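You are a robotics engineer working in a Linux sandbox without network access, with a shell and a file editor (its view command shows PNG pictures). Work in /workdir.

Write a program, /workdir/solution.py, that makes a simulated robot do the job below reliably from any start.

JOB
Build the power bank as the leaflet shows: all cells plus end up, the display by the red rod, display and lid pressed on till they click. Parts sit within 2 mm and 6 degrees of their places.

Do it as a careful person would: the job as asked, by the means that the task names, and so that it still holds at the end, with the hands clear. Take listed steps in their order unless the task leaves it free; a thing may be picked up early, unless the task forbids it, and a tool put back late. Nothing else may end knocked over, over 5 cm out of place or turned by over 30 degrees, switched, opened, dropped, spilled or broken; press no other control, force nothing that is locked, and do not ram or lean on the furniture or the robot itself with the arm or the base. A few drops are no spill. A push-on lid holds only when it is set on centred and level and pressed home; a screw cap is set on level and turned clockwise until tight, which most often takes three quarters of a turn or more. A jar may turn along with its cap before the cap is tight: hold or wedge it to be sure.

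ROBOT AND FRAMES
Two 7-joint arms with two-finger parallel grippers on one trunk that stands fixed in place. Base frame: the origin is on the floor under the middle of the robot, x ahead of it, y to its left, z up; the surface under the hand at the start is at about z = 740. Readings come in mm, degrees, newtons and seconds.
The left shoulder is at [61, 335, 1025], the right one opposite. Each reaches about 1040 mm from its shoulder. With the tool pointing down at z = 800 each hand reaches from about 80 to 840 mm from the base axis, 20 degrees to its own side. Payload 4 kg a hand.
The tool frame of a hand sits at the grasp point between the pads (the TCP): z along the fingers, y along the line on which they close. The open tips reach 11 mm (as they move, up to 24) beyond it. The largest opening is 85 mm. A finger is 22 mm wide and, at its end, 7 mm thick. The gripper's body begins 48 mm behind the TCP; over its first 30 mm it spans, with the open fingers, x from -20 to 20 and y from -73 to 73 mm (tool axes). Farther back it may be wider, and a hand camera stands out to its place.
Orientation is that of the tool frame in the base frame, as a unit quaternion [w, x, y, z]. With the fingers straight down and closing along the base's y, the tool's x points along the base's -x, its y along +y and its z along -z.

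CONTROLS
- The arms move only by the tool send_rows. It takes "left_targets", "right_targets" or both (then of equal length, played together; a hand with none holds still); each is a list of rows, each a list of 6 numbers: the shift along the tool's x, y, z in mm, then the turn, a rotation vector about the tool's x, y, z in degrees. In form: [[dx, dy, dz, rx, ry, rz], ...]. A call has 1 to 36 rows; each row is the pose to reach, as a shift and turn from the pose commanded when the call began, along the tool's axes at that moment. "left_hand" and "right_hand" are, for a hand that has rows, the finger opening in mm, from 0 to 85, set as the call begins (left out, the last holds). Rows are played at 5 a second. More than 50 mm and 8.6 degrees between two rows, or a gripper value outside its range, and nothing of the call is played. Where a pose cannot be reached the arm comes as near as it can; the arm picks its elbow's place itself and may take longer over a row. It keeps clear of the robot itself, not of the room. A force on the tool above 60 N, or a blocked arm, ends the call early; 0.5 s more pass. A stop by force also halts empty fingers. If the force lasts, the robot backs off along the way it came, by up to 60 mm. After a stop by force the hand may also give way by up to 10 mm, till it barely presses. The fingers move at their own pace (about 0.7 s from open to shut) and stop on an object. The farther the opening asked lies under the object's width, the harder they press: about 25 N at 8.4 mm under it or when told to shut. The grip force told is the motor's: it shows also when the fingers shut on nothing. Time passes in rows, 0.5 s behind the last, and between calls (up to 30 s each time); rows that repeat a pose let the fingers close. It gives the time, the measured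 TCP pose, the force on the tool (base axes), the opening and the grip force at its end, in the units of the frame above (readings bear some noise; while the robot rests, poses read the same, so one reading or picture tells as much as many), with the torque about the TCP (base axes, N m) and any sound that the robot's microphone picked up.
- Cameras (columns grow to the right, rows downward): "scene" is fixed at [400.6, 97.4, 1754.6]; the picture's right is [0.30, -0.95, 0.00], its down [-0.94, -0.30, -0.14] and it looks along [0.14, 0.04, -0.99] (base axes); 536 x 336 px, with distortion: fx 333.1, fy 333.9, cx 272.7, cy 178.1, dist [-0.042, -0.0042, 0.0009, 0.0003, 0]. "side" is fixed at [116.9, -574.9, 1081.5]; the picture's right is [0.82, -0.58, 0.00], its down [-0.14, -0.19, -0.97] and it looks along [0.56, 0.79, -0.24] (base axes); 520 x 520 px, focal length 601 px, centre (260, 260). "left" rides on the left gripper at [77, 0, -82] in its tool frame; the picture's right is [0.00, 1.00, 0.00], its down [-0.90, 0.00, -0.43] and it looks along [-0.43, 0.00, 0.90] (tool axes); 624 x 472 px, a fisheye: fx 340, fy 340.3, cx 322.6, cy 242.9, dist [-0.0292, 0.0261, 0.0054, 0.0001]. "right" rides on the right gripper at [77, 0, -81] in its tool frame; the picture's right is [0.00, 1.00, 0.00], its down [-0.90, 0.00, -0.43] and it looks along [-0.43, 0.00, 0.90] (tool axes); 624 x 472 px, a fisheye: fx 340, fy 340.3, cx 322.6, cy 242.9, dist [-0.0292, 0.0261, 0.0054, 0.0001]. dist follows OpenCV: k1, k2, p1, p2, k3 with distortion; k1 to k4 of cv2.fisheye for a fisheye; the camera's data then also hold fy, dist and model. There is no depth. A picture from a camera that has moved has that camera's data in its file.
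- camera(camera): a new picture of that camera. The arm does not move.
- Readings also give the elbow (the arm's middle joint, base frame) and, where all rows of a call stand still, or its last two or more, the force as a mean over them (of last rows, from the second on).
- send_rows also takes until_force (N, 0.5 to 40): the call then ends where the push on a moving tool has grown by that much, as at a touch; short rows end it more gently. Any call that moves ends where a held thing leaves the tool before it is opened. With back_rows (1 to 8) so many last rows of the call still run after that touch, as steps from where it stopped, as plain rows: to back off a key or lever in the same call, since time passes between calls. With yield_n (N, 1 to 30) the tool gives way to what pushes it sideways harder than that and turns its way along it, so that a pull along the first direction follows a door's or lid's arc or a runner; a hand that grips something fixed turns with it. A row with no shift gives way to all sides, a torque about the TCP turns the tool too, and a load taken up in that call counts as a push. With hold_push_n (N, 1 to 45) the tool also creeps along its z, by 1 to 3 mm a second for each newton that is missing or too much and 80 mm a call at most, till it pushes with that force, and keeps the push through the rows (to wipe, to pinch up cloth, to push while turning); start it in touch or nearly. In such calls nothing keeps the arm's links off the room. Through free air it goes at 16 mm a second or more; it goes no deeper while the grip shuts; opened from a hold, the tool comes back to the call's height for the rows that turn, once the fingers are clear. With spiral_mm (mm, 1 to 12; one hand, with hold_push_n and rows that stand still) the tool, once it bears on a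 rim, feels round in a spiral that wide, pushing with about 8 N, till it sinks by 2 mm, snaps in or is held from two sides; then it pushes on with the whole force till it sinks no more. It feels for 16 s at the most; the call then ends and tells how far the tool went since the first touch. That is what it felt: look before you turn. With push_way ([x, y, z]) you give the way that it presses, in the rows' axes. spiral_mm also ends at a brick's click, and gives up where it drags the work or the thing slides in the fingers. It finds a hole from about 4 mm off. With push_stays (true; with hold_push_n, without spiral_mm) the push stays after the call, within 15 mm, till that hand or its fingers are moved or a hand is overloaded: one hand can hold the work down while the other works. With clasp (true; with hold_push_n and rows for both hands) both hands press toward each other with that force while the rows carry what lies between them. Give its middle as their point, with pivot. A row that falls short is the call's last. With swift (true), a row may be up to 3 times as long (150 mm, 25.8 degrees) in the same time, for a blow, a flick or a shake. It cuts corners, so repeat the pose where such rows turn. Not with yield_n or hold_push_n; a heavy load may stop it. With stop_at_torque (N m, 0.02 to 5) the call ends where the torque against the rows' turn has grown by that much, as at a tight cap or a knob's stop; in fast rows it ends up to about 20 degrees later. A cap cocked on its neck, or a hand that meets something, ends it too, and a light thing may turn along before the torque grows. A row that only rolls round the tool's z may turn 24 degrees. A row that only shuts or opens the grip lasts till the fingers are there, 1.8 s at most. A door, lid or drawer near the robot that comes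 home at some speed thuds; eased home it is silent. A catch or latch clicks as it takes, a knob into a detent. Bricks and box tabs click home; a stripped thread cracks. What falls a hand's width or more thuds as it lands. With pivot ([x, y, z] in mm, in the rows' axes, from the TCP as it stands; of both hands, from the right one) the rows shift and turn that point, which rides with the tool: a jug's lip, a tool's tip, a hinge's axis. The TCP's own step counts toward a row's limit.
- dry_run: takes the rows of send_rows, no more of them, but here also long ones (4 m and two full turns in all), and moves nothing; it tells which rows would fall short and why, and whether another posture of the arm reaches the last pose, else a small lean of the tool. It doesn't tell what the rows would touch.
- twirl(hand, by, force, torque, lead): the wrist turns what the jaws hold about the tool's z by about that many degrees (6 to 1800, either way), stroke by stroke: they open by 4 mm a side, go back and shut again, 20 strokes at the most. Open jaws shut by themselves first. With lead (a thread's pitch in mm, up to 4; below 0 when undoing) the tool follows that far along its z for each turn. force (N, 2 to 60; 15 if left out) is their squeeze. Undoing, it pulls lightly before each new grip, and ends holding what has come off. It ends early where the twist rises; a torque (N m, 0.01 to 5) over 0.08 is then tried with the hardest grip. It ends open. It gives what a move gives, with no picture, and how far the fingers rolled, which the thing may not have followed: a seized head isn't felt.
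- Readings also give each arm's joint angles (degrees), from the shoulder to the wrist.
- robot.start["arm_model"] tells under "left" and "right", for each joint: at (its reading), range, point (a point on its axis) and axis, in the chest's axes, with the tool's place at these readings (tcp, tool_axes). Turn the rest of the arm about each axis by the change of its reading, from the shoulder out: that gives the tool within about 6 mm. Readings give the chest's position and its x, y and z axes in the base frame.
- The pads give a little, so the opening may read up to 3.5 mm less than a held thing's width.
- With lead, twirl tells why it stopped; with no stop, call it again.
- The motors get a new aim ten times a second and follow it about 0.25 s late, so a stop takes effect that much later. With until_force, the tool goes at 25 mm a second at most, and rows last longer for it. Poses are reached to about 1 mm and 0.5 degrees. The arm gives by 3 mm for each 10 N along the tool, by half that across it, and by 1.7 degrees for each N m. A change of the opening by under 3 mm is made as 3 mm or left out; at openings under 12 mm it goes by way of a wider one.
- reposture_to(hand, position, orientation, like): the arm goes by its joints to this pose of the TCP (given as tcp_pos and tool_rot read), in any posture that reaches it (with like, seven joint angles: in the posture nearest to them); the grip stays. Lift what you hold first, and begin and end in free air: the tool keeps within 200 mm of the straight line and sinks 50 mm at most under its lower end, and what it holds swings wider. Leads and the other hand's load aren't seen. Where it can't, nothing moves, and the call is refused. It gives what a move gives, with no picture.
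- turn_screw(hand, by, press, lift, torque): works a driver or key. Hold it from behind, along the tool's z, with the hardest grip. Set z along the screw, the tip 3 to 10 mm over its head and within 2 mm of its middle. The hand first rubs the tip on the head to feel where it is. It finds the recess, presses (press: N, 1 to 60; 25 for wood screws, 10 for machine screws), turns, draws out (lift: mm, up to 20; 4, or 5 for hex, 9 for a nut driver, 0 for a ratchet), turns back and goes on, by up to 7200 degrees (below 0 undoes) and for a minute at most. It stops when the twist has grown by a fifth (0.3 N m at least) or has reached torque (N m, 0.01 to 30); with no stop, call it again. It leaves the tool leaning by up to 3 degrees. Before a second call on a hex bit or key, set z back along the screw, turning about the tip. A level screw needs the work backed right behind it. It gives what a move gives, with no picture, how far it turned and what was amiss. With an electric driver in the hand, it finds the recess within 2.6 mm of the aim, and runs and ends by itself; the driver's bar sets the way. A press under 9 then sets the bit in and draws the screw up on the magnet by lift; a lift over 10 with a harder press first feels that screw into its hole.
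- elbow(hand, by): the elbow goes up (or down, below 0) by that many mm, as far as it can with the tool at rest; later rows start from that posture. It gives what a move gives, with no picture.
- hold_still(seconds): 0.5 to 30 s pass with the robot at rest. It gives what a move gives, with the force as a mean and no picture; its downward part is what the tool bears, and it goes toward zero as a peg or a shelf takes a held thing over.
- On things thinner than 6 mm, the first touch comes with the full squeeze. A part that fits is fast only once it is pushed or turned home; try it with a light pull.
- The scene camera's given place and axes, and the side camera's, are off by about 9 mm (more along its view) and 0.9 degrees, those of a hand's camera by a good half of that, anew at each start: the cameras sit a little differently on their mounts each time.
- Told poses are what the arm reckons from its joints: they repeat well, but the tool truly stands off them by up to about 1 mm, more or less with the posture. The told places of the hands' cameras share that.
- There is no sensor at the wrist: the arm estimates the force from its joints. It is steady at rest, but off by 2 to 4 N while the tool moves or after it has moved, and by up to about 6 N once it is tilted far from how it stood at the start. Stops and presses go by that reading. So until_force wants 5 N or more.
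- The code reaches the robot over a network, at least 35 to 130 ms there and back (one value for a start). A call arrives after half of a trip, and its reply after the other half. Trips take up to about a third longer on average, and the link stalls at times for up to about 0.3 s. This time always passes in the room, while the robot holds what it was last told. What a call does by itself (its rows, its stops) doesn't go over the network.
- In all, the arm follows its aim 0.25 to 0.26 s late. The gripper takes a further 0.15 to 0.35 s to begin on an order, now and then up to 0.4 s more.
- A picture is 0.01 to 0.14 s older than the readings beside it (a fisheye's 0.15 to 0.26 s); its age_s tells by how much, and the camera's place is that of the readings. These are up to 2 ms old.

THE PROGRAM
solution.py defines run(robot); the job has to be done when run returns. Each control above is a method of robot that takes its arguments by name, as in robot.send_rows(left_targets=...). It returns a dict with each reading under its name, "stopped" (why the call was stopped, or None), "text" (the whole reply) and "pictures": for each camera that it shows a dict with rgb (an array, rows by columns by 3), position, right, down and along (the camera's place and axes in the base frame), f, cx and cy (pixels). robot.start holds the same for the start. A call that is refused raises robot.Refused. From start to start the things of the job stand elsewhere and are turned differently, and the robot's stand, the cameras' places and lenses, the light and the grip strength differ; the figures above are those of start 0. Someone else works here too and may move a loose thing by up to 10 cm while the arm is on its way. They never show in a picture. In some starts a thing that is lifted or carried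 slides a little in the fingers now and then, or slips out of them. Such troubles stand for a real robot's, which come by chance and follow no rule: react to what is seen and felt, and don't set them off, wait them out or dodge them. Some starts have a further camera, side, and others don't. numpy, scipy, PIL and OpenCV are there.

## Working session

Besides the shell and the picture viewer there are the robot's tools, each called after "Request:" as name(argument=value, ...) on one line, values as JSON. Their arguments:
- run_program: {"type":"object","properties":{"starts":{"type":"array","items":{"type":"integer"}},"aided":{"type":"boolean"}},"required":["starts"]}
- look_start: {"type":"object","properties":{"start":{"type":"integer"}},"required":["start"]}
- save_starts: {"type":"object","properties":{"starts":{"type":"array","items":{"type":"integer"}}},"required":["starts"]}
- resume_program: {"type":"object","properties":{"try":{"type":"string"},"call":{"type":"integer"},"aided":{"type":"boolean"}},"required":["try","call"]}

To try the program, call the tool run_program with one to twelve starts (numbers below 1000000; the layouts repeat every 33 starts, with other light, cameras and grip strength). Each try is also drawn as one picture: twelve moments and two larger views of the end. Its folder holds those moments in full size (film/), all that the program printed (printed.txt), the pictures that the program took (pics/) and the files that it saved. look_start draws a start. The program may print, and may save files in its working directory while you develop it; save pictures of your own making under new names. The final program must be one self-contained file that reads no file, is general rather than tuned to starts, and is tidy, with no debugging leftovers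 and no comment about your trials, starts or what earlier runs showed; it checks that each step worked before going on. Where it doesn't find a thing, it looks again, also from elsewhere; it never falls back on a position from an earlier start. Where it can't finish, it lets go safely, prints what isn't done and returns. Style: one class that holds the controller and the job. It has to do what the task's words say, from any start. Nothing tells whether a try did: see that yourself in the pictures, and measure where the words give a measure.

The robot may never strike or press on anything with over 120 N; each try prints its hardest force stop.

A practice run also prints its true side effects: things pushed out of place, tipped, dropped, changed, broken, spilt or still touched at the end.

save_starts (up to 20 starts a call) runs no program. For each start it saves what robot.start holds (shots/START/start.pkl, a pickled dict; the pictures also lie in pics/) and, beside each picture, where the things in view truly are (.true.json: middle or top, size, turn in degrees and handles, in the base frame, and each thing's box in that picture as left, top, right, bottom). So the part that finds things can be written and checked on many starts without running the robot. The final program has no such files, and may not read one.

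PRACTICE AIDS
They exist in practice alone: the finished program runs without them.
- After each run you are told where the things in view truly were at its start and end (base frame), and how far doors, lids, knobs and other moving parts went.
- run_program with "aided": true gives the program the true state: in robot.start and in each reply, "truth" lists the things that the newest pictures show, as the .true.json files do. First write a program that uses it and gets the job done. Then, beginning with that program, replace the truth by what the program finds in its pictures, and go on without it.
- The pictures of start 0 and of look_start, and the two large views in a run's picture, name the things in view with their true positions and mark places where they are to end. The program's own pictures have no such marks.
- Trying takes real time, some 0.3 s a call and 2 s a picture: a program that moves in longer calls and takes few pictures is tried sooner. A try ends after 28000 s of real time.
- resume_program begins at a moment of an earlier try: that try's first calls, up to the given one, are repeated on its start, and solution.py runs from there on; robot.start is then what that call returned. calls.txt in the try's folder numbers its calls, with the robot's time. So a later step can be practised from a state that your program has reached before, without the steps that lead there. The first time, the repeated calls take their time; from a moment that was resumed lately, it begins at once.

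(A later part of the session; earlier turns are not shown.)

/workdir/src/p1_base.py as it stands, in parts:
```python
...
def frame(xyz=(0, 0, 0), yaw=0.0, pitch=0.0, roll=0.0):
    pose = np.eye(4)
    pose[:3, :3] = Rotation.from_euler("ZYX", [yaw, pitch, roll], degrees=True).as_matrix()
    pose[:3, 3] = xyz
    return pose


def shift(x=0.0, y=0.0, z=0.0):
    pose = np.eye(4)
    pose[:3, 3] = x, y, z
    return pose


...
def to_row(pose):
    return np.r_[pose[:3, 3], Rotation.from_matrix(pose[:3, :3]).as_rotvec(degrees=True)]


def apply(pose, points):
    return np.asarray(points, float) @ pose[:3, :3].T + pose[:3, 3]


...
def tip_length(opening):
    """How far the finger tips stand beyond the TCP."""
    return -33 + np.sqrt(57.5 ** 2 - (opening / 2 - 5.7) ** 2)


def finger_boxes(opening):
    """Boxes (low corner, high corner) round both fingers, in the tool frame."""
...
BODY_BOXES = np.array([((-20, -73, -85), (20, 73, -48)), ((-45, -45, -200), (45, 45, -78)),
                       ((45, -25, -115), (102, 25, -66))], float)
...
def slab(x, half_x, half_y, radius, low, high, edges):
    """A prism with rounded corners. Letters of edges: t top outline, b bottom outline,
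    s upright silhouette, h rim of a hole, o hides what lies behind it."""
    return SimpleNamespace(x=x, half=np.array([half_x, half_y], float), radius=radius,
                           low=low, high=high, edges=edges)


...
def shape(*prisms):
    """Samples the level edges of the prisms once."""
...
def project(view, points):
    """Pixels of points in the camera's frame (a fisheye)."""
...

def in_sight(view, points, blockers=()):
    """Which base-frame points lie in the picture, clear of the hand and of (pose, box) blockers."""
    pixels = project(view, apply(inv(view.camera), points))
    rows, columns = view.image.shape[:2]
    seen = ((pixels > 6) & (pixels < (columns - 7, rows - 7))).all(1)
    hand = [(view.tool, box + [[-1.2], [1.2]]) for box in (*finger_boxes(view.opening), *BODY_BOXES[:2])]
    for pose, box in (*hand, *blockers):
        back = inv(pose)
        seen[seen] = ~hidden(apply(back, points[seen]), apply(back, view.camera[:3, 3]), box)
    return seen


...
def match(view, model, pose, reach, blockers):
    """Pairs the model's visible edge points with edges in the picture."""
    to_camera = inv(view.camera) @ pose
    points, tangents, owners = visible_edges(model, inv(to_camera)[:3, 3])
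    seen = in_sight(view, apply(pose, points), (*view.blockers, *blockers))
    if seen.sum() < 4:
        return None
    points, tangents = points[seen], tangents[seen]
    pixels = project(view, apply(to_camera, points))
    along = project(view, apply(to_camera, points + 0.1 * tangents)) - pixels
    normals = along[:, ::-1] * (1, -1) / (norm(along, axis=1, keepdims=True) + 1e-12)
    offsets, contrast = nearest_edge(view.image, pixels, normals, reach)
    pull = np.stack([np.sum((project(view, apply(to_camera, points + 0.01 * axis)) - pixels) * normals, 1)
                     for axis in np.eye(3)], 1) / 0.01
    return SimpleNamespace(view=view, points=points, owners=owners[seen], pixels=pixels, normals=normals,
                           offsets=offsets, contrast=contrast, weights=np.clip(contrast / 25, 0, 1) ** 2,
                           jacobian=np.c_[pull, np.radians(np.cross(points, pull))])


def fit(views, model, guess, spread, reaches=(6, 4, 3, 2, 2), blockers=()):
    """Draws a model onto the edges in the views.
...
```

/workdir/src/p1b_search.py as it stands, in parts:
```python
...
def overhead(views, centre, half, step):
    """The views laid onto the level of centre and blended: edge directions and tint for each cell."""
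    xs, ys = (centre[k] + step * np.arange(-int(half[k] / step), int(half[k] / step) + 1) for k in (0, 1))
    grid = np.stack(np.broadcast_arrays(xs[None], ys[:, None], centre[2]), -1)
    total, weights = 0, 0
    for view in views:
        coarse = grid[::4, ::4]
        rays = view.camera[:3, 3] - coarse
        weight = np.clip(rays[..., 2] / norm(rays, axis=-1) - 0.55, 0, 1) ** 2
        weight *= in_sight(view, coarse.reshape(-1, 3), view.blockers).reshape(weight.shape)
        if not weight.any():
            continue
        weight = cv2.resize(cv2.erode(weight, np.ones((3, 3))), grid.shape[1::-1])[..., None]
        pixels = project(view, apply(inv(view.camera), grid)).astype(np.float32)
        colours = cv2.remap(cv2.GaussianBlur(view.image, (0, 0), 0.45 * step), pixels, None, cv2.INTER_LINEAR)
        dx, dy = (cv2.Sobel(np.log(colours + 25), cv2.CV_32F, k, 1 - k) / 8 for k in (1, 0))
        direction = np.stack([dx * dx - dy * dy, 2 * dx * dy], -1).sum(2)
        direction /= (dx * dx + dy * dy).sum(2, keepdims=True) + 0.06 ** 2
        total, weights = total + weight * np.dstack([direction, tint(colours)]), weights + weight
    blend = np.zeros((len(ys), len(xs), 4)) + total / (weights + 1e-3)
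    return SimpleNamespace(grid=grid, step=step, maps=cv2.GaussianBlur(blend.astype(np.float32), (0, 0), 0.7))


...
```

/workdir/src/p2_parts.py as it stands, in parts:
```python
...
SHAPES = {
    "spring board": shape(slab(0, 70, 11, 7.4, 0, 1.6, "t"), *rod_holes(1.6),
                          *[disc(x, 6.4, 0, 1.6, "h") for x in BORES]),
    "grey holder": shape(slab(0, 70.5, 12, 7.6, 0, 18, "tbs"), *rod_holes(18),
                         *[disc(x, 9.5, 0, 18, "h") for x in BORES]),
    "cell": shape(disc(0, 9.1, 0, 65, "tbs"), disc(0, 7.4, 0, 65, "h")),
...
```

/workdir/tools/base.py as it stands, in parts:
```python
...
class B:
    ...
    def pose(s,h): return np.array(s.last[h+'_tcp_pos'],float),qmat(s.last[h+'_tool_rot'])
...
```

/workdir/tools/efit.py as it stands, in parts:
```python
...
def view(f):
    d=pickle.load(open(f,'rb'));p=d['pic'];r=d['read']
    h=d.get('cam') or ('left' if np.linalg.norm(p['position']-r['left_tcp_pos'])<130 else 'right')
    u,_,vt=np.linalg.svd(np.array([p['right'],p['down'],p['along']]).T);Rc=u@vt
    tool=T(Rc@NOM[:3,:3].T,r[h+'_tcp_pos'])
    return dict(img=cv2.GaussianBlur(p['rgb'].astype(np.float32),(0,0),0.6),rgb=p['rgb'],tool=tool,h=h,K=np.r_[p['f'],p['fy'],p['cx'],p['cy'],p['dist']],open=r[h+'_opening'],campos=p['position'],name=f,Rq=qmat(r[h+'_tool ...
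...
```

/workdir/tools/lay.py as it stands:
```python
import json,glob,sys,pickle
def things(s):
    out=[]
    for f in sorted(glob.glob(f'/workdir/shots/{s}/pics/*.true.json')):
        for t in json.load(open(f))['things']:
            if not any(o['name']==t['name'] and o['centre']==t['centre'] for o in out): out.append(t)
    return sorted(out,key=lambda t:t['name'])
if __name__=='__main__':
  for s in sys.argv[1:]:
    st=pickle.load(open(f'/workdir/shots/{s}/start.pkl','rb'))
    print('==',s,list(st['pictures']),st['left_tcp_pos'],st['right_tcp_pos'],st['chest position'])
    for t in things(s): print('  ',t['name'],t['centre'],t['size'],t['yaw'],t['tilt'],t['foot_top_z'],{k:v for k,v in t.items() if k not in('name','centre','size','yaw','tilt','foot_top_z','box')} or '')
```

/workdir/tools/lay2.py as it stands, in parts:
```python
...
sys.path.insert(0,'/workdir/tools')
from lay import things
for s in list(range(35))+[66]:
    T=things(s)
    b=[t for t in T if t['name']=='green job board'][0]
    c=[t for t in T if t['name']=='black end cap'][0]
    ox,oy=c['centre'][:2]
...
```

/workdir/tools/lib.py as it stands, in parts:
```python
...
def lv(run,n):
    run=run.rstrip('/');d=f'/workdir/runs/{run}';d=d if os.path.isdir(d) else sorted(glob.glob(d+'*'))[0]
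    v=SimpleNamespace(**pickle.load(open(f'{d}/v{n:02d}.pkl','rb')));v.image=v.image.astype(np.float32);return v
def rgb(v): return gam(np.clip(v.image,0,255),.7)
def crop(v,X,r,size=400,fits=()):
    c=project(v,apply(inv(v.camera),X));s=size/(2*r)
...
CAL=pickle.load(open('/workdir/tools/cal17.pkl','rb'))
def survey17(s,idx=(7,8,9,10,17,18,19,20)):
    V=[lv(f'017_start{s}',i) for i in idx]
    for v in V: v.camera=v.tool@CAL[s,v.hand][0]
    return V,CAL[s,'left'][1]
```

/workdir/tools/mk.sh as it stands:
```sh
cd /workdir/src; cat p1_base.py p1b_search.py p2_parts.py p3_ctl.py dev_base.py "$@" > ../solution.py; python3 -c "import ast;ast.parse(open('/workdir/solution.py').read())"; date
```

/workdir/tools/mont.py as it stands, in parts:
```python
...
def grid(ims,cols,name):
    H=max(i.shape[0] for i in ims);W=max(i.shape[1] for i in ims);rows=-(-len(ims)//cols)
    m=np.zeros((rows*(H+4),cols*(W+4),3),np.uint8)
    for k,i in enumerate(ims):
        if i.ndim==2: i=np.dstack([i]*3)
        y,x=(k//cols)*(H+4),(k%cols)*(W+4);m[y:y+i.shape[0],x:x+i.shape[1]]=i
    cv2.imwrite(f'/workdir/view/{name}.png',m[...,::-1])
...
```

View /workdir/view/a.png

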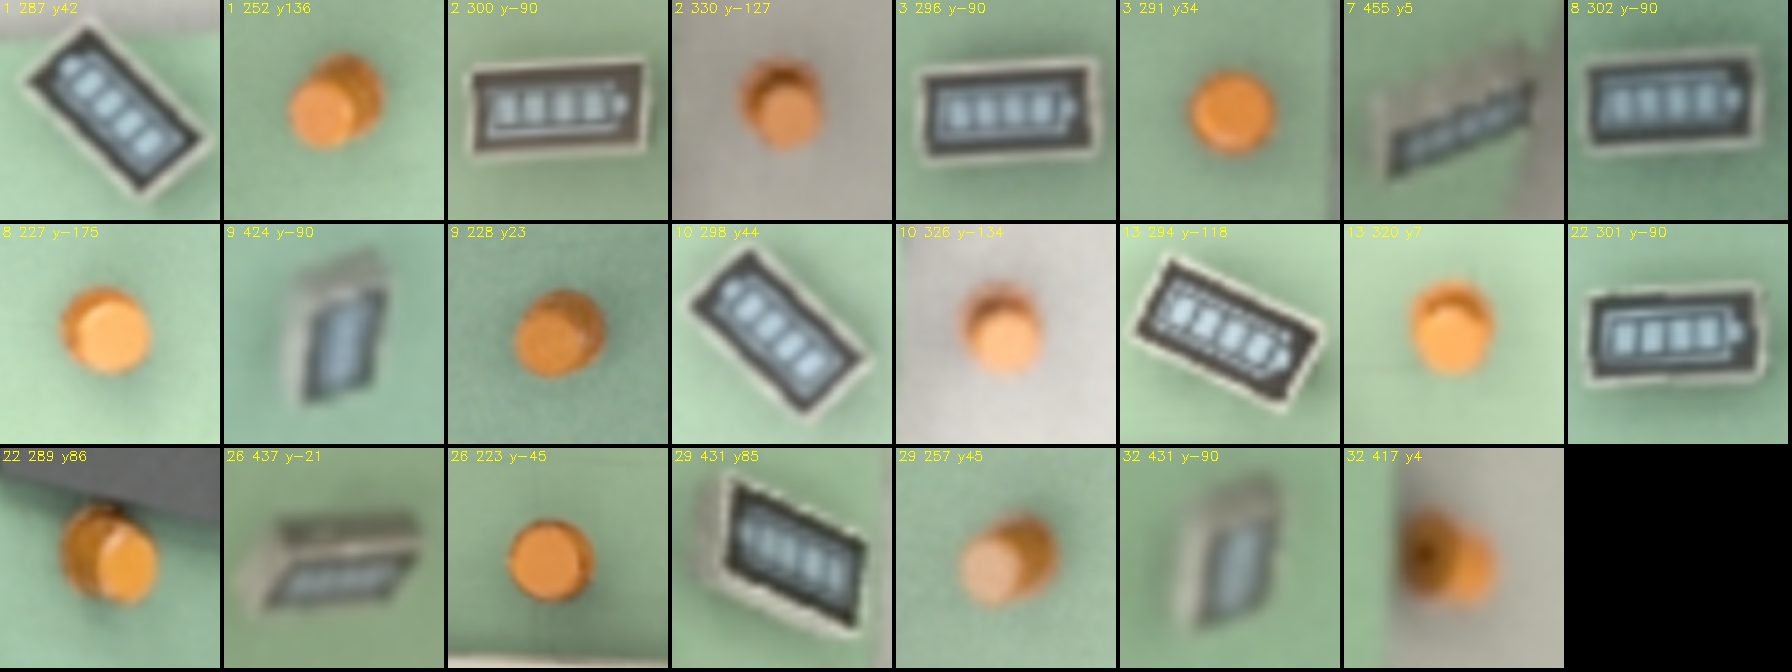

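```bash
cd /workdir/tools; grep -h "view\|seen\|hand\|placed" ../runs/013*/log.txt | cut -c1-130 | awk '/view/{v=$2;next}{print v,$0}'; ls ../runs/014* ../runs/015*; cat efit.py | head -60
```

```text
0 control board seen [673.17  40.55 746.09 159.26   0.02   0.  ] 0.7951622466498333
1 control board in hand [-1.78 -0.03  2.52  0.01  0.6   0.2 ] 0.7732282347973789
2 control board in hand [ 0.75  0.03 -0.94 -0.17 -0.79 -0.1 ] 0.7166536750718697
2   mv left [570.9 162.5 859.4] err [ 0.28  0.19 -5.37  0.08  0.04 -0.18] stopped in row 8 (left hand): the force on the tool change
3 control board in hand [ 1.05  0.05 -0.85  0.57 -0.33 -0.11] 0.7306288595389799
4 control board placed [ 0.82  0.39 75.56 -0.08 -0.25  0.07] 0.8347694983405743
5 display seen [ 761.15 -112.98  745.97  108.59   -0.     -0.  ] 0.5791597676114268
6 display in hand [ 0.65  0.04  0.71  0.45  2.34 -0.06] 0.861503539357568
6   mv right [571.7  89.7 866.4] err [ 0.29  0.29 -8.36 -0.01 -0.13 -0.21] stopped in row 9 (right hand): the force on the tool chan
7 display in hand [-0.2   0.02  0.23  0.26  0.41  0.02] 0.8146822036652628
8 display placed [42.94 -0.19  4.81  0.    0.35 -0.35] 0.5756698893187219
8   mv right [571.1  87.4 871. ] err [ -0.01  -0.09 -10.91   0.12   0.29   0.3 ] stopped in row 7 (right hand): the force on the too
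10 button seen [645.67  91.52 745.97 180.    -0.01  -0.  ] 0.558660743819542
11 button in hand [-0.88  1.06  0.52 -0.11 -0.14 -0.  ] 0.34803223093960134
11   mv left [570.2 116.8 865.2] err [ 0.25  0.11 -5.48  0.03 -0.2   0.26] stopped in row 12 (left hand): the force on the tool chang
12 button in hand [ 0.33 -0.27 -0.25  0.02  0.06  0.  ] 0.4193920069895175
13 button placed [11.97 -1.07  4.9   0.12  0.06 -0.  ] 0.6933012123466421
14 sleeve seen [ 729.92  292.52  745.18 -132.75   -0.08   -0.05] 0.7835698271031337
15 sleeve in hand [-0.21 -0.28  0.06 -0.1   0.22 -0.23] 0.6981660742988088
15   mv left [570.9 129.9 843. ] err [-0.48  0.04 -9.4   0.02  0.1  -0.05] stopped in row 16 (left hand): the force on the tool chang
16 sleeve in hand [ 0.14  0.21  0.16  0.13 -0.1   0.09] 0.7407254785497703
18 lid seen [482.11 420.74 745.77 -22.99  -0.05  -0.  ] 0.7920744237569929
19 lid in hand [ 0.01 -0.05 -0.16 -0.47  0.06  0.06] 0.7730062807320863
19   mv left [570.9 128.8 870.1] err [ 0.13 -0.17 -5.85  0.08  0.49  0.32] stopped in row 17 (left hand): the force on the tool chang
20 lid in hand [ 0.14  0.09 -0.3   0.62 -1.73  0.  ] 0.7210254637755568
21   mv left [571.5 133.7 875.4] err [  0.15  -0.54 -12.89  -0.1   -0.1   -0.18] stopped in row 6 (left hand): the force on the tool 
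../runs/014_start0:
calls.txt
film
film.png
log.txt
printed.txt
solution.py
text.txt

../runs/015_start0:
calls.txt
film
film.png
log.txt
pics
printed.txt
solution.py
v00.pkl
v01.pkl
v02.pkl
v03.pkl
"""offline edge fitting with free dimensions"""
import sys,pickle,glob;sys.path.insert(0,'/workdir/tools')
import numpy as np, cv2
from scipy.spatial.transform import Rotation as Rot
from base import qmat,rz,ry,rx
from mont import grid,gam
np.set_printoptions(precision=2,suppress=True,linewidth=170)
def T(R=None,p=(0,0,0)):
    M=np.eye(4);M[:3,3]=p
    if R is not None: M[:3,:3]=R
    return M
def twist(v): return T(Rot.from_rotvec(np.radians(v[3:6])).as_matrix(),v[:3])
def ap(M,X): return X@M[:3,:3].T+M[:3,3]
inv=np.linalg.inv
a=np.radians(25.5)
NOM=T(np.array([[0,1,0],[-np.cos(a),0,-np.sin(a)],[-np.sin(a),0,np.cos(a)]]).T,(77,0,-81.5))
def view(f):
    d=pickle.load(open(f,'rb'));p=d['pic'];r=d['read']
    h=d.get('cam') or ('left' if np.linalg.norm(p['position']-r['left_tcp_pos'])<130 else 'right')
    u,_,vt=np.linalg.svd(np.array([p['right'],p['down'],p['along']]).T);Rc=u@vt
    tool=T(Rc@NOM[:3,:3].T,r[h+'_tcp_pos'])
    return dict(img=cv2.GaussianBlur(p['rgb'].astype(np.float32),(0,0),0.6),rgb=p['rgb'],tool=tool,h=h,K=np.r_[p['f'],p['fy'],p['cx'],p['cy'],p['dist']],open=r[h+'_opening'],campos=p['position'],name=f,Rq=qmat(r[h+'_tool_rot']))
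def proj(K,c):
    r=np.hypot(c[:,0],c[:,1])+1e-9;th=np.arctan2(r,c[:,2]);t2=th*th
    s=th*(1+t2*(K[4]+t2*(K[5]+t2*(K[6]+t2*K[7]))))/r
    return np.c_[K[0]*c[:,0]*s+K[2],K[1]*c[:,1]*s+K[3]]
def outline(hx,hy,r,cnt):
    nx,ny,nc=cnt;P=[];N=[]
    for sx,sy,a0 in((1,1,0),(-1,1,90),(-1,-1,180),(1,-1,270)):
        a=np.radians(a0+90*(np.arange(nc)+.5)/nc);n=np.c_[np.cos(a),np.sin(a)]
        P.append(np.array([sx*(hx-r),sy*(hy-r)])+r*n);N.append(n)
        m=nx if a0 in(0,180) else ny
        t=1-2*(np.arange(m)+.5)/max(m,1)
        if a0==0: P.append(np.c_[t*(hx-r),np.full(m,hy)]);N.append(np.tile([0,1.],(m,1)))
        if a0==90: P.append(np.c_[np.full(m,-hx),t*(hy-r)]);N.append(np.tile([-1,0.],(m,1)))
        if a0==180: P.append(np.c_[-t*(hx-r),np.full(m,-hy)]);N.append(np.tile([0,-1.],(m,1)))
        if a0==270: P.append(np.c_[np.full(m,hx),-t*(hy-r)]);N.append(np.tile([1,0.],(m,1)))
    return np.vstack(P),np.vstack(N)
def counts(pr,sp=1.5):
    cx,cy,hx,hy,r,z0,z1,mode=pr
    return int(2*max(hx-r,0)/sp),int(2*max(hy-r,0)/sp),max(2,int(np.ceil(r*np.pi/2/sp*1.3))),int((z1-z0)/sp)
def edges(shape,eye,cnts,sel=None):
    """mode letters: t top outline, b bottom outline, s silhouette, h hole (top only), o occludes"""
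    X=[];D=[];V=[];I=[]
    for k,(pr,cn) in enumerate(zip(shape,cnts)):
        cx,cy,hx,hy,r,z0,z1,mode=pr
        P,N=outline(hx,hy,r,cn[:3]);P=P+[cx,cy];side=np.sum(N*(eye[:2]-P),1)>0
        tan=np.c_[-N[:,1],N[:,0],np.zeros(len(N))]
        if 't' in mode: X.append(np.c_[P,np.full(len(P),z1)]);D.append(tan);V.append((side&('h' not in mode))|(eye[2]>z1));I.append(np.full(len(P),k))
        if 'b' in mode: X.append(np.c_[P,np.full(len(P),z0)]);D.append(tan);V.append((side&('h' not in mode))|(eye[2]<z0));I.append(np.full(len(P),k))
        if 's' in mode:
            z=z0+(z1-z0)*(np.arange(cn[3])+.5)/max(cn[3],1)
            for sx in(1,-1):
              for sy in(1,-1):
                c=np.array([cx+sx*(hx-r),cy+sy*(hy-r)]);v=eye[:2]-c;d=np.linalg.norm(v)
                for sg in(1,-1):
                    an=np.arctan2(v[1],v[0])+sg*np.arccos(min(r/d,1));n=np.array([np.cos(an),np.sin(an)])
                    X.append(np.c_[np.tile(c+r*n,(len(z),1)),z]);D.append(np.tile([0,0,1.],(len(z),1)));V.append(np.full(len(z),n[0]*sx>0 and n[1]*sy>0 and d>r));I.append(np.full(len(z),k))
    X,D,V,I=np.vstack(X),np.vstack(D),np.concatenate(V),np.concatenate(I)
    if sel is not None: return X[sel]
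```

```bash
cd /workdir/tools; cat > t.py <<'E'
from lib import *
ims=[]
def orth(v,pose,z,hx,hy,s):
    x,y=np.meshgrid(np.arange(-hx*s,hx*s+1)/s,-np.arange(-hy*s,hy*s+1)/s)
    P=apply(inv(v.camera)@pose,np.dstack([x,y,0*x+z]));im=cv2.remap(rgb(v),project(v,P).astype(np.float32),None,cv2.INTER_CUBIC)
    for k in range(-hx//5*5,hx+1,5): cv2.line(im,((k+hx)*s,0),((k+hx)*s,8),(255,0,0));
    for k in range(-hy//5*5,hy+1,5): cv2.line(im,(0,(k+hy)*s),(8,(k+hy)*s),(255,0,0));
    return im
v=lv('013',5);f=fit([v],SHAPES['display'],frame((761.15,-112.98,746),108.6),(1,1,.2,.1,.1,1));ims.append(orth(v,f.pose,8,20,12,15));ims.append(crop(v,f.pose[:3,3],50,360))
for n in (6,7,8):
    v=lv('013',n);X=apply(v.tool,(0,0,20)) if n<8 else np.array([570,88,840]);ims.append(crop(v,X,75,360))
for n in (10,11,12,13):
    v=lv('013',n);X=apply(v.tool,(0,0,20)) if n in(11,12) else np.array([570,118,840]) if n==13 else np.array([645.6,91.5,750]);ims.append(crop(v,X,50,360))
a=np.hstack([i[:360] for i in ims[:4]]);b=np.hstack(ims[4:]);grid([a,b],1,'a')
E
python3 t.py
```

```text
(no output)
```

View /workdir/view/a.png

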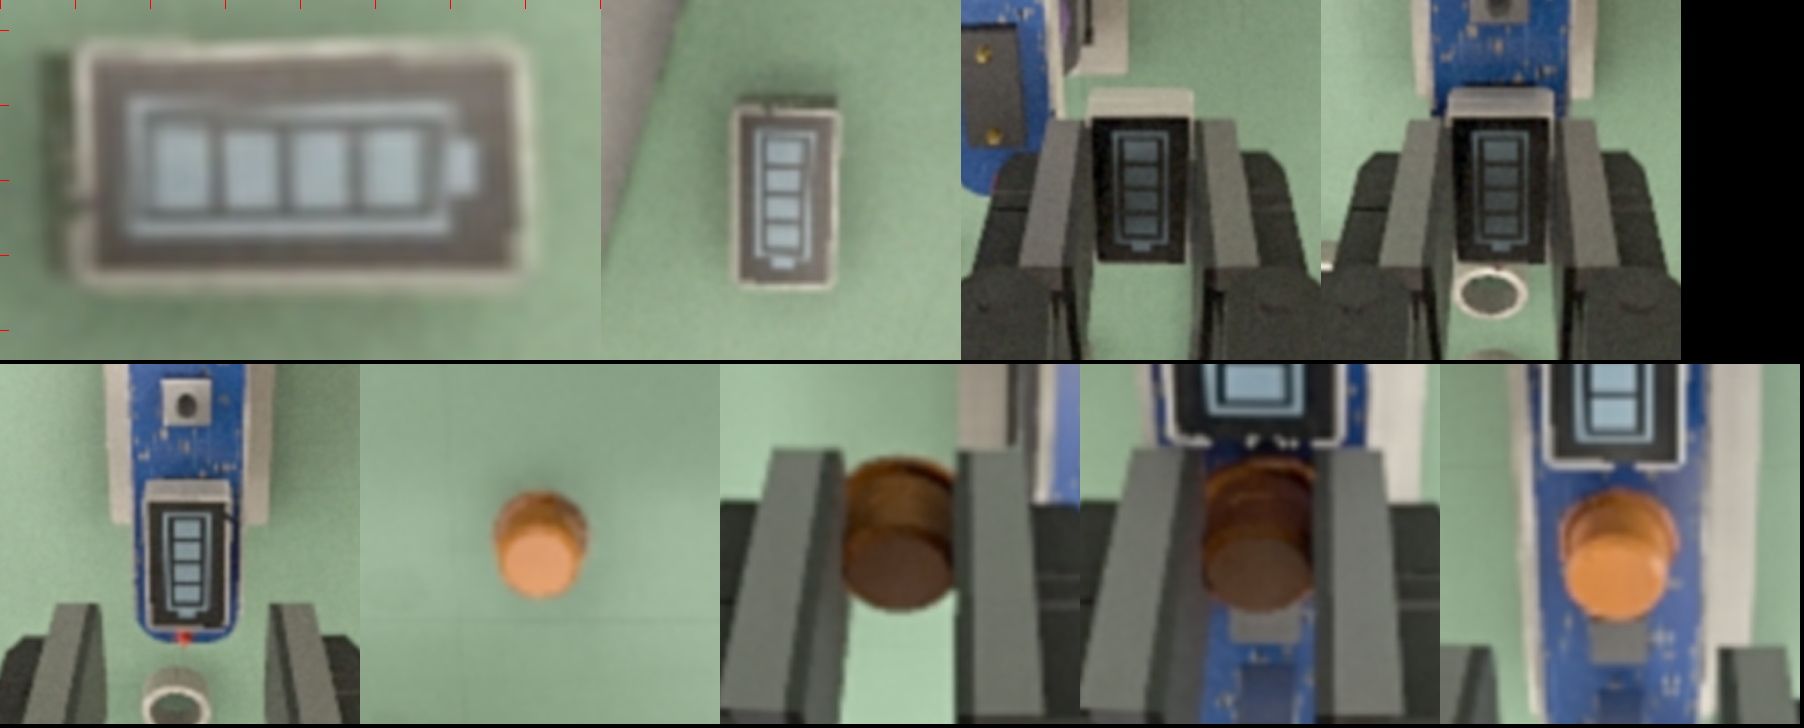

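```bash
cd /workdir/tools; cat > t.py <<'E'
from lib import *
ims=[]
def draw(v,im,c,r,size,box,col):
    lo,hi=box;s=size/(2*r)
    for a in range(3):
        for p in itertools.product((0,1),repeat=2):
            P=np.zeros((20,3));o=[k for k in range(3) if k!=a]
            P[:,a]=np.linspace(lo[a],hi[a],20)
            for k,q in zip(o,p): P[:,k]=box[q][k]
            u=(project(v,apply(inv(v.camera)@v.tool,P))-c)*s+size/2
            for q in u: cv2.circle(im,tuple(int(round(t)) for t in q),1,col,-1)
for s,i in((22,8),(3,8),(26,11)):
    V,J=survey17(s,[i]);v=V[0]
    for sg in(-1,1):
        X=apply(v.tool,(0,sg*47,-8));im=crop(v,X,85,510);c=project(v,apply(inv(v.camera),X))
        t=tip_length(v.opening);h=v.opening/2
        draw(v,im,c,85,510,np.array([(-11,sg*h,t-37.5),(11,sg*(h+7),t)]),(255,0,0));ims.append(im)
grid(ims,3,'a')
E
python3 t.py
```

```text
(no output)
```

View /workdir/view/a.png

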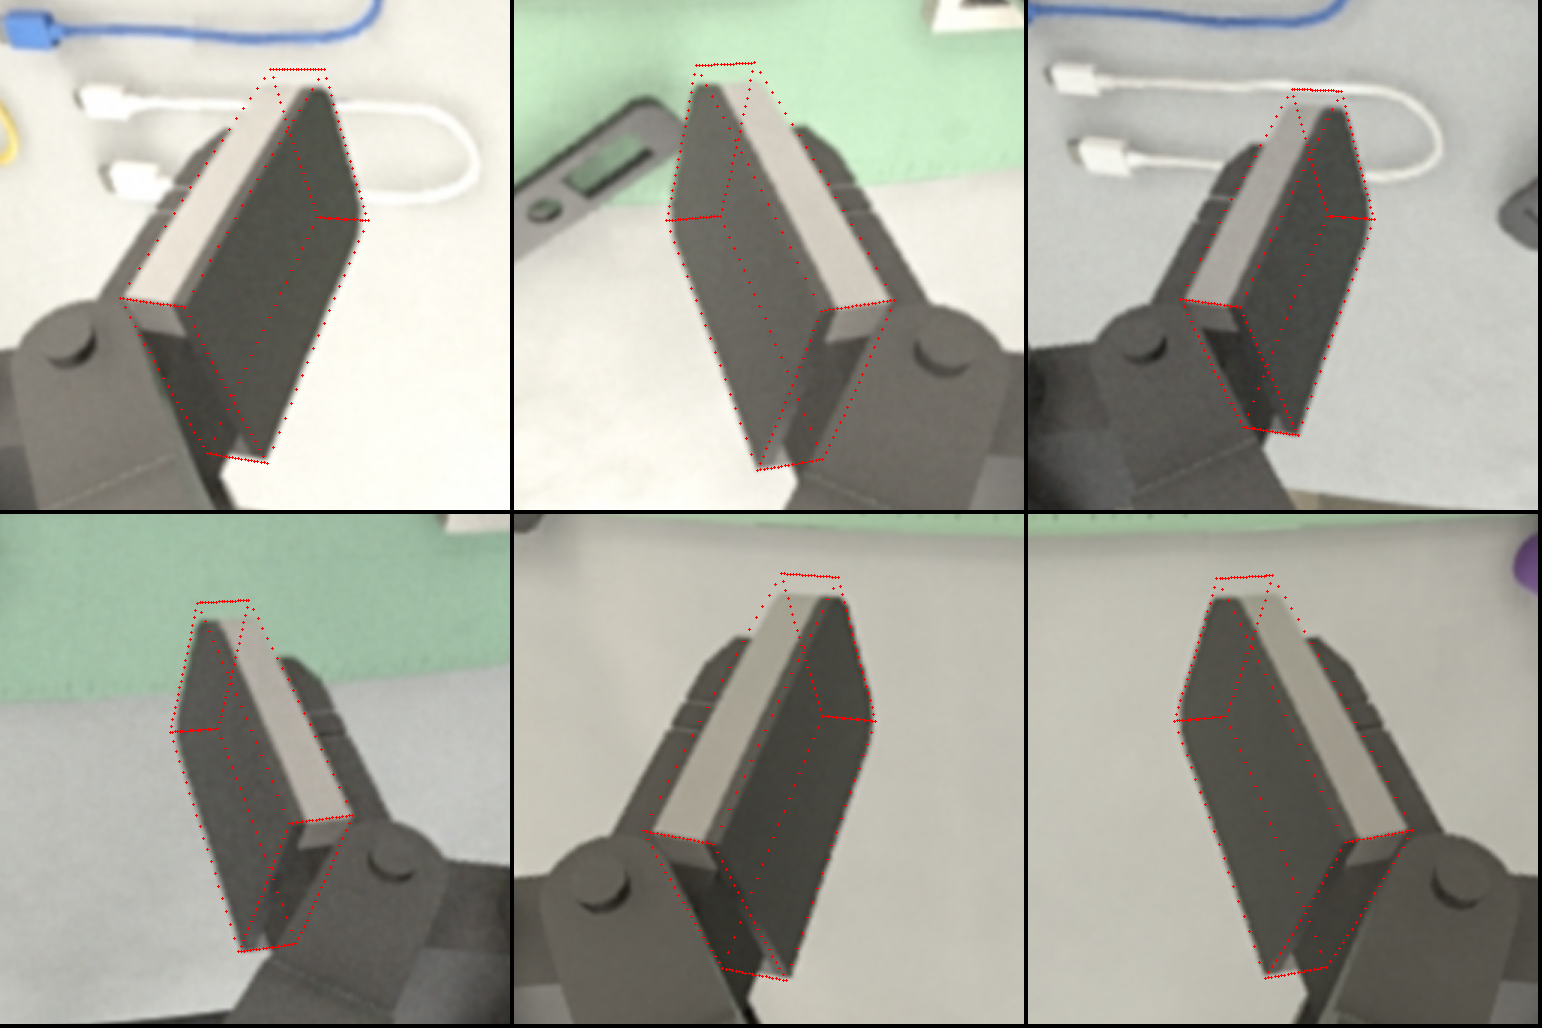

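```bash
cd /workdir/tools; cat > t.py <<'E'
from lib import *
R=[]
for (s,h),(mount,J) in CAL.items():
    V,_=survey17(s,range(1,11) if h=='left' else range(11,21))
    o=V[0].opening;t=tip_length(o)
    F=shape(*[slab(k*(o/2+3.5),3.5,11,.2,t-37.5,t,'tbs') for k in(-1,1)])
    for v in V: v.camera=mount;v.tool=shift(z=-1e4)
    f=fit(V,F,frame(yaw=90),(3,3,3,.01,.01,.01),(8,5,3,2,2))
    g=fit(V,F,f.pose,(3,3,3,1,1,1),(2,2,2))
    r=np.r_[f.pose[:3,3],f.score,to_row(g.pose@frame(yaw=-90)),g.score];R.append(r);print(s,h[0],o,r)
R=np.array(R);print(np.median(R,0),R.std(0))
E
python3 t.py
```

```text
1 l 85.1 [-0.24  0.3  -0.35  0.48 -0.34  0.3  -0.45 -0.07 -0.43  0.02  0.48]
1 r 85.1 [ 0.13  0.32  0.37  0.57  0.03  0.35  0.37  0.   -0.53  0.13  0.58]
2 l 85.2 [-0.2   0.16 -0.23  0.55 -0.26  0.12 -0.27 -0.21 -0.24 -0.16  0.55]
2 r 85.2 [-0.31  0.5  -0.43  0.62 -0.41  0.54 -0.48  0.2  -0.37  0.14  0.63]
3 l 85.2 [-0.11  0.21 -0.26  0.59 -0.21  0.28 -0.32  0.16 -0.44  0.3   0.59]
3 r 85.2 [-0.12  0.07 -0.77  0.6  -0.21  0.18 -0.79  0.2  -0.47  0.39  0.62]
7 l 85.2 [-0.24 -0.09 -0.22  0.56 -0.23 -0.06 -0.21  0.06 -0.05  0.15  0.57]
7 r 85.2 [ 0.04  0.22  0.9   0.55 -0.01  0.33  0.91 -0.03 -0.27  0.29  0.57]
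8 l 85.1 [-0.15  0.05  0.01  0.56 -0.25  0.11 -0.01  0.15 -0.43  0.23  0.57]
8 r 85.1 [ 0.33 -0.12  0.2   0.55  0.13 -0.07  0.21 -0.04 -0.64  0.3   0.57]
9 l 85.2 [-0.1   0.33 -0.43  0.56 -0.27  0.36 -0.5   0.14 -0.63  0.13  0.57]
9 r 85.2 [-0.61  0.44  0.52  0.63 -0.7   0.44  0.5   0.11 -0.23 -0.04  0.64]
10 l 85.1 [-0.18  0.25 -0.6   0.55 -0.33  0.23 -0.68 -0.03 -0.7  -0.    0.55]
10 r 85.1 [ 0.16  0.14  0.52  0.59  0.01  0.14  0.46  0.05 -0.59  0.02  0.59]
13 l 85.1 [-0.76  0.52 -0.78  0.54 -0.85  0.55 -0.85  0.28 -0.42  0.21  0.55]
13 r 85.1 [-0.4  -0.26 -0.07  0.6  -0.45 -0.25 -0.08 -0.05 -0.4   0.12  0.62]
22 l 85.3 [-0.18 -0.05  0.08  0.58 -0.28  0.03  0.06  0.05 -0.34  0.24  0.6 ]
22 r 85.3 [-0.18 -0.32 -0.1   0.58 -0.21 -0.23 -0.14 -0.03 -0.28  0.25  0.61]
26 l 85.2 [-0.29 -0.01 -0.23  0.56 -0.4   0.03 -0.3   0.08 -0.52  0.18  0.57]
26 r 85.2 [-0.68  0.22  0.47  0.64 -0.71  0.24  0.45  0.08 -0.13  0.07  0.64]
29 l 85.3 [-0.62  0.44  0.13  0.59 -0.66  0.48  0.11  0.23 -0.25  0.13  0.6 ]
29 r 85.3 [-0.51  0.27 -0.68  0.54 -0.59  0.3  -0.7   0.15 -0.18  0.05  0.54]
32 l 85.3 [ 0.01  0.19 -0.2   0.55 -0.11  0.27 -0.2   0.18 -0.32  0.37  0.55]
32 r 85.3 [-0.61  0.39 -0.16  0.61 -0.67  0.42 -0.2   0.2  -0.26  0.12  0.62]
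[-0.19  0.21 -0.18  0.56 -0.28  0.26 -0.2   0.08 -0.39  0.13  0.58] [0.28 0.22 0.43 0.03 0.25 0.22 0.44 0.12 0.16 0.13 0.04]
```

```bash
cd /workdir/src; python3 - <<'E'
s=open('p1_base.py').read()
s=s.replace('''def in_sight(view, points, blockers=()):
    """Which base-frame points lie in the picture, clear of the hand and of (pose, box) blockers."""
    pixels = project(view, apply(inv(view.camera), points))
    rows, columns = view.image.shape[:2]
    seen = ((pixels > 6) & (pixels < (columns - 7, rows - 7))).all(1)
    hand = [(view.tool, box + [[-1.2], [1.2]]) for box in (*finger_boxes(view.opening), *BODY_BOXES[:2])]
    for pose, box in (*hand, *blockers):
''','''def in_sight(view, points, blockers=()):
    """Which base-frame points lie in the picture, clear of the hand and of (pose, box) blockers."""
    pixels = project(view, apply(inv(view.camera), points))
    rows, columns = view.image.shape[:2]
    seen = ((pixels > 6) & (pixels < (columns - 7, rows - 7))).all(1)
    for pose, box in (*((view.tool, box) for box in view.hand_boxes), *blockers):
''')
s=s.replace("in_sight(view, apply(pose, points), (*view.blockers, *blockers))","in_sight(view, apply(pose, points), blockers)")
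open('p1_base.py','w').write(s)
s=open('p1b_search.py').read()
s=s.replace(", view.blockers)",")")
open('p1b_search.py','w').write(s)
s=open('../tools/lib.py').read()
s=s.replace("v.image=v.image.astype(np.float32);return v","v.image=v.image.astype(np.float32)\n    if not hasattr(v,'hand_boxes'): v.hand_boxes=np.vstack([finger_boxes(v.opening),BODY_BOXES[:2]])+[[-1.2],[1.2]]\n    return v")
s+='''
from lay import things
NAMES = {'green spring board': 'spring board', 'tall grey cell holder': 'grey holder', 'purple cell': 'cell', 'white cell holder': 'white holder',
         'blue control board': 'control board', 'charge display': 'display', 'orange button': 'button', 'aluminium sleeve': 'sleeve', 'black port lid': 'lid'}
'''
open('../tools/lib.py','w').write(s)
E
cd ../tools; python3 lay.py 32 8 9 19| cut -c1-150
```

```text
== 32 ['scene', 'right', 'left', 'side'] [494.3, 225.5, 1024.4] [529.0, -124.0, 1018.6] [0.0, 0.2, 1024.9]
   aluminium sleeve [679.0, 548.0, 790.0] [146.0, 29.0, 88.0] -176.0 0 [746.0, 834.0] 
   black end cap [570.0, 230.0, 795.0] [146.0, 29.0, 92.0] -90.0 0 [749.0, 841.0] 
   black port lid [465.0, 528.0, 751.0] [146.0, 29.0, 9.0] -48.0 7 [739.0, 762.0] 
   blue control board [670.0, 144.0, 753.0] [140.0, 22.0, 13.0] -156.0 0 [746.0, 759.0] 
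   charge display [733.0, -15.0, 750.0] [30.0, 16.0, 8.0] -90.0 0 [746.0, 754.0] 
   green job board [625.0, 230.0, 759.0] [680.0, 320.0, 38.0] -90.0 0 [740.0, 778.0] 
   green spring board [680.0, 15.0, 755.0] [140.0, 22.0, 5.0] -90.0 0 [753.0, 758.0] 
   orange button [718.0, -121.0, 746.0] [15.0, 15.0, 11.0] 4.0 96 [736.0, 757.0] 
   purple cell [416.0, 104.0, 749.0] [18.0, 18.0, 65.0] 89.0 90 [738.0, 760.0] 
   purple cell [429.0, -48.0, 772.0] [18.0, 18.0, 65.0] -107.0 0 [740.0, 805.0] 
   purple cell [510.0, -40.0, 778.0] [18.0, 18.0, 65.0] -90.0 0 [746.0, 811.0] 
   purple cell [565.0, 70.0, 778.0] [18.0, 18.0, 65.0] -90.0 0 [746.0, 811.0] 
   purple cell [565.0, 15.0, 778.0] [18.0, 18.0, 65.0] -90.0 0 [746.0, 811.0] 
   purple cell [565.0, -40.0, 778.0] [18.0, 18.0, 65.0] -90.0 0 [746.0, 811.0] 
   tall grey cell holder [737.0, 436.0, 755.0] [141.0, 24.0, 18.0] -101.0 0 [746.0, 764.0] 
   white cell holder [641.0, 317.0, 752.0] [141.0, 24.0, 12.0] -71.0 0 [746.0, 758.0] 
== 8 ['scene', 'right', 'left', 'side'] [444.6, 118.0, 1085.8] [460.6, -289.6, 1069.9] [-0.1, 0.2, 1024.7]
   aluminium sleeve [408.0, 410.0, 754.0] [146.0, 29.0, 88.0] 92.0 90 [740.0, 769.0] 
   black end cap [570.0, 130.0, 795.0] [146.0, 29.0, 92.0] -90.0 0 [749.0, 841.0] 
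   black port lid [517.0, 345.0, 750.0] [146.0, 29.0, 9.0] -90.0 0 [746.0, 755.0] 
   blue control board [789.0, -191.0, 752.0] [140.0, 22.0, 13.0] 156.0 5 [740.0, 765.0] 
   charge display [733.0, -115.0, 750.0] [30.0, 16.0, 8.0] -90.0 0 [746.0, 754.0] 
   green job board [625.0, 130.0, 759.0] [680.0, 320.0, 38.0] -90.0 0 [740.0, 778.0] 
   green spring board [680.0, -85.0, 755.0] [140.0, 22.0, 5.0] -90.0 0 [753.0, 758.0] 
   orange button [630.0, 82.0, 751.0] [15.0, 15.0, 11.0] -175.0 0 [746.0, 757.0] 
   purple cell [527.0, 15.0, 778.0] [18.0, 18.0, 65.0] 160.0 0 [746.0, 811.0] 
   purple cell [510.0, -85.0, 778.0] [18.0, 18.0, 65.0] -90.0 0 [746.0, 811.0] 
   purple cell [546.0, -208.0, 778.0] [18.0, 18.0, 65.0] -8.0 0 [746.0, 811.0] 
   purple cell [565.0, -30.0, 778.0] [18.0, 18.0, 65.0] -90.0 0 [746.0, 811.0] 
   purple cell [565.0, -85.0, 778.0] [18.0, 18.0, 65.0] -90.0 0 [746.0, 811.0] 
   purple cell [565.0, -140.0, 778.0] [18.0, 18.0, 65.0] -90.0 0 [746.0, 811.0] 
   tall grey cell holder [600.0, 421.0, 755.0] [141.0, 24.0, 18.0] 118.0 0 [746.0, 764.0] 
   white cell holder [729.0, 411.0, 752.0] [141.0, 24.0, 12.0] -52.0 0 [746.0, 758.0] 
== 9 ['scene', 'right', 'left', 'side'] [519.8, 159.1, 994.8] [498.5, -216.9, 992.8] [-0.0, 0.0, 1024.6]
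   aluminium sleeve [732.0, 439.0, 790.0] [146.0, 29.0, 88.0] 28.0 0 [746.0, 834.0] 
   black end cap [620.0, 180.0, 795.0] [146.0, 29.0, 92.0] -90.0 0 [749.0, 841.0] 
   black port lid [527.0, 444.0, 750.0] [146.0, 29.0, 9.0] -74.0 0 [746.0, 755.0] 
   blue control board [659.0, -171.0, 751.0] [140.0, 22.0, 13.0] -16.0 9 [740.0, 762.0] 
   charge display [783.0, -65.0, 750.0] [30.0, 16.0, 8.0] -90.0 0 [746.0, 754.0] 
   green job board [675.0, 180.0, 759.0] [680.0, 320.0, 38.0] -90.0 0 [740.0, 778.0] 
   green spring board [730.0, -35.0, 755.0] [140.0, 22.0, 5.0] -90.0 0 [753.0, 758.0] 
   orange button [680.0, 120.0, 751.0] [15.0, 15.0, 11.0] 23.0 0 [746.0, 757.0] 
   purple cell [576.0, 73.0, 778.0] [18.0, 18.0, 65.0] 142.0 0 [746.0, 811.0] 
   purple cell [560.0, -35.0, 778.0] [18.0, 18.0, 65.0] -90.0 0 [746.0, 811.0] 
   purple cell [567.0, -116.0, 778.0] [18.0, 18.0, 65.0] -97.0 0 [746.0, 811.0] 
   purple cell [615.0, 20.0, 778.0] [18.0, 18.0, 65.0] -90.0 0 [746.0, 811.0] 
   purple cell [615.0, -35.0, 778.0] [18.0, 18.0, 65.0] -90.0 0 [746.0, 811.0] 
   purple cell [615.0, -90.0, 778.0] [18.0, 18.0, 65.0] -90.0 0 [746.0, 811.0] 
   tall grey cell holder [693.0, 281.0, 755.0] [141.0, 24.0, 18.0] -102.0 0 [746.0, 764.0] 
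   white cell holder [630.0, 395.0, 752.0] [141.0, 24.0, 12.0] -90.0 0 [746.0, 758.0] 
== 19 ['scene', 'right', 'left', 'side'] [429.1, 165.3, 1077.9] [488.7, -237.8, 1021.0] [0.0, -0.1, 1024.8]
   aluminium sleeve [726.0, 284.0, 790.0] [146.0, 29.0, 88.0] 104.0 0 [746.0, 834.0] 
   black end cap [570.0, 130.0, 795.0] [146.0, 29.0, 92.0] -90.0 0 [749.0, 841.0] 
   black port lid [517.0, 345.0, 750.0] [146.0, 29.0, 9.0] -90.0 0 [746.0, 755.0] 
   blue control board [623.0, -85.0, 760.0] [140.0, 22.0, 13.0] -90.0 0 [753.0, 766.0] 
   charge display [768.0, -120.0, 750.0] [30.0, 16.0, 8.0] 42.0 0 [746.0, 754.0] 
   green job board [625.0, 130.0, 759.0] [680.0, 320.0, 38.0] -90.0 0 [740.0, 778.0] 
   green spring board [680.0, -85.0, 755.0] [140.0, 22.0, 5.0] -90.0 0 [753.0, 758.0] 
   orange button [678.0, 77.0, 751.0] [15.0, 15.0, 11.0] 180.0 0 [746.0, 757.0] 
   purple cell [507.0, 34.0, 778.0] [18.0, 18.0, 65.0] 60.0 0 [746.0, 811.0] 
   purple cell [494.0, -52.0, 778.0] [18.0, 18.0, 65.0] 174.0 0 [746.0, 811.0] 
   purple cell [510.0, -140.0, 778.0] [18.0, 18.0, 65.0] -90.0 0 [746.0, 811.0] 
   purple cell [565.0, -30.0, 778.0] [18.0, 18.0, 65.0] -90.0 0 [746.0, 811.0] 
   purple cell [565.0, -85.0, 778.0] [18.0, 18.0, 65.0] -90.0 0 [746.0, 811.0] 
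   purple cell [565.0, -140.0, 778.0] [18.0, 18.0, 65.0] -90.0 0 [746.0, 811.0] 
   tall grey cell holder [711.0, 434.0, 755.0] [141.0, 24.0, 18.0] 128.0 0 [746.0, 764.0] 
   white cell holder [580.0, 345.0, 752.0] [141.0, 24.0, 12.0] -90.0 0 [746.0, 758.0] 
```

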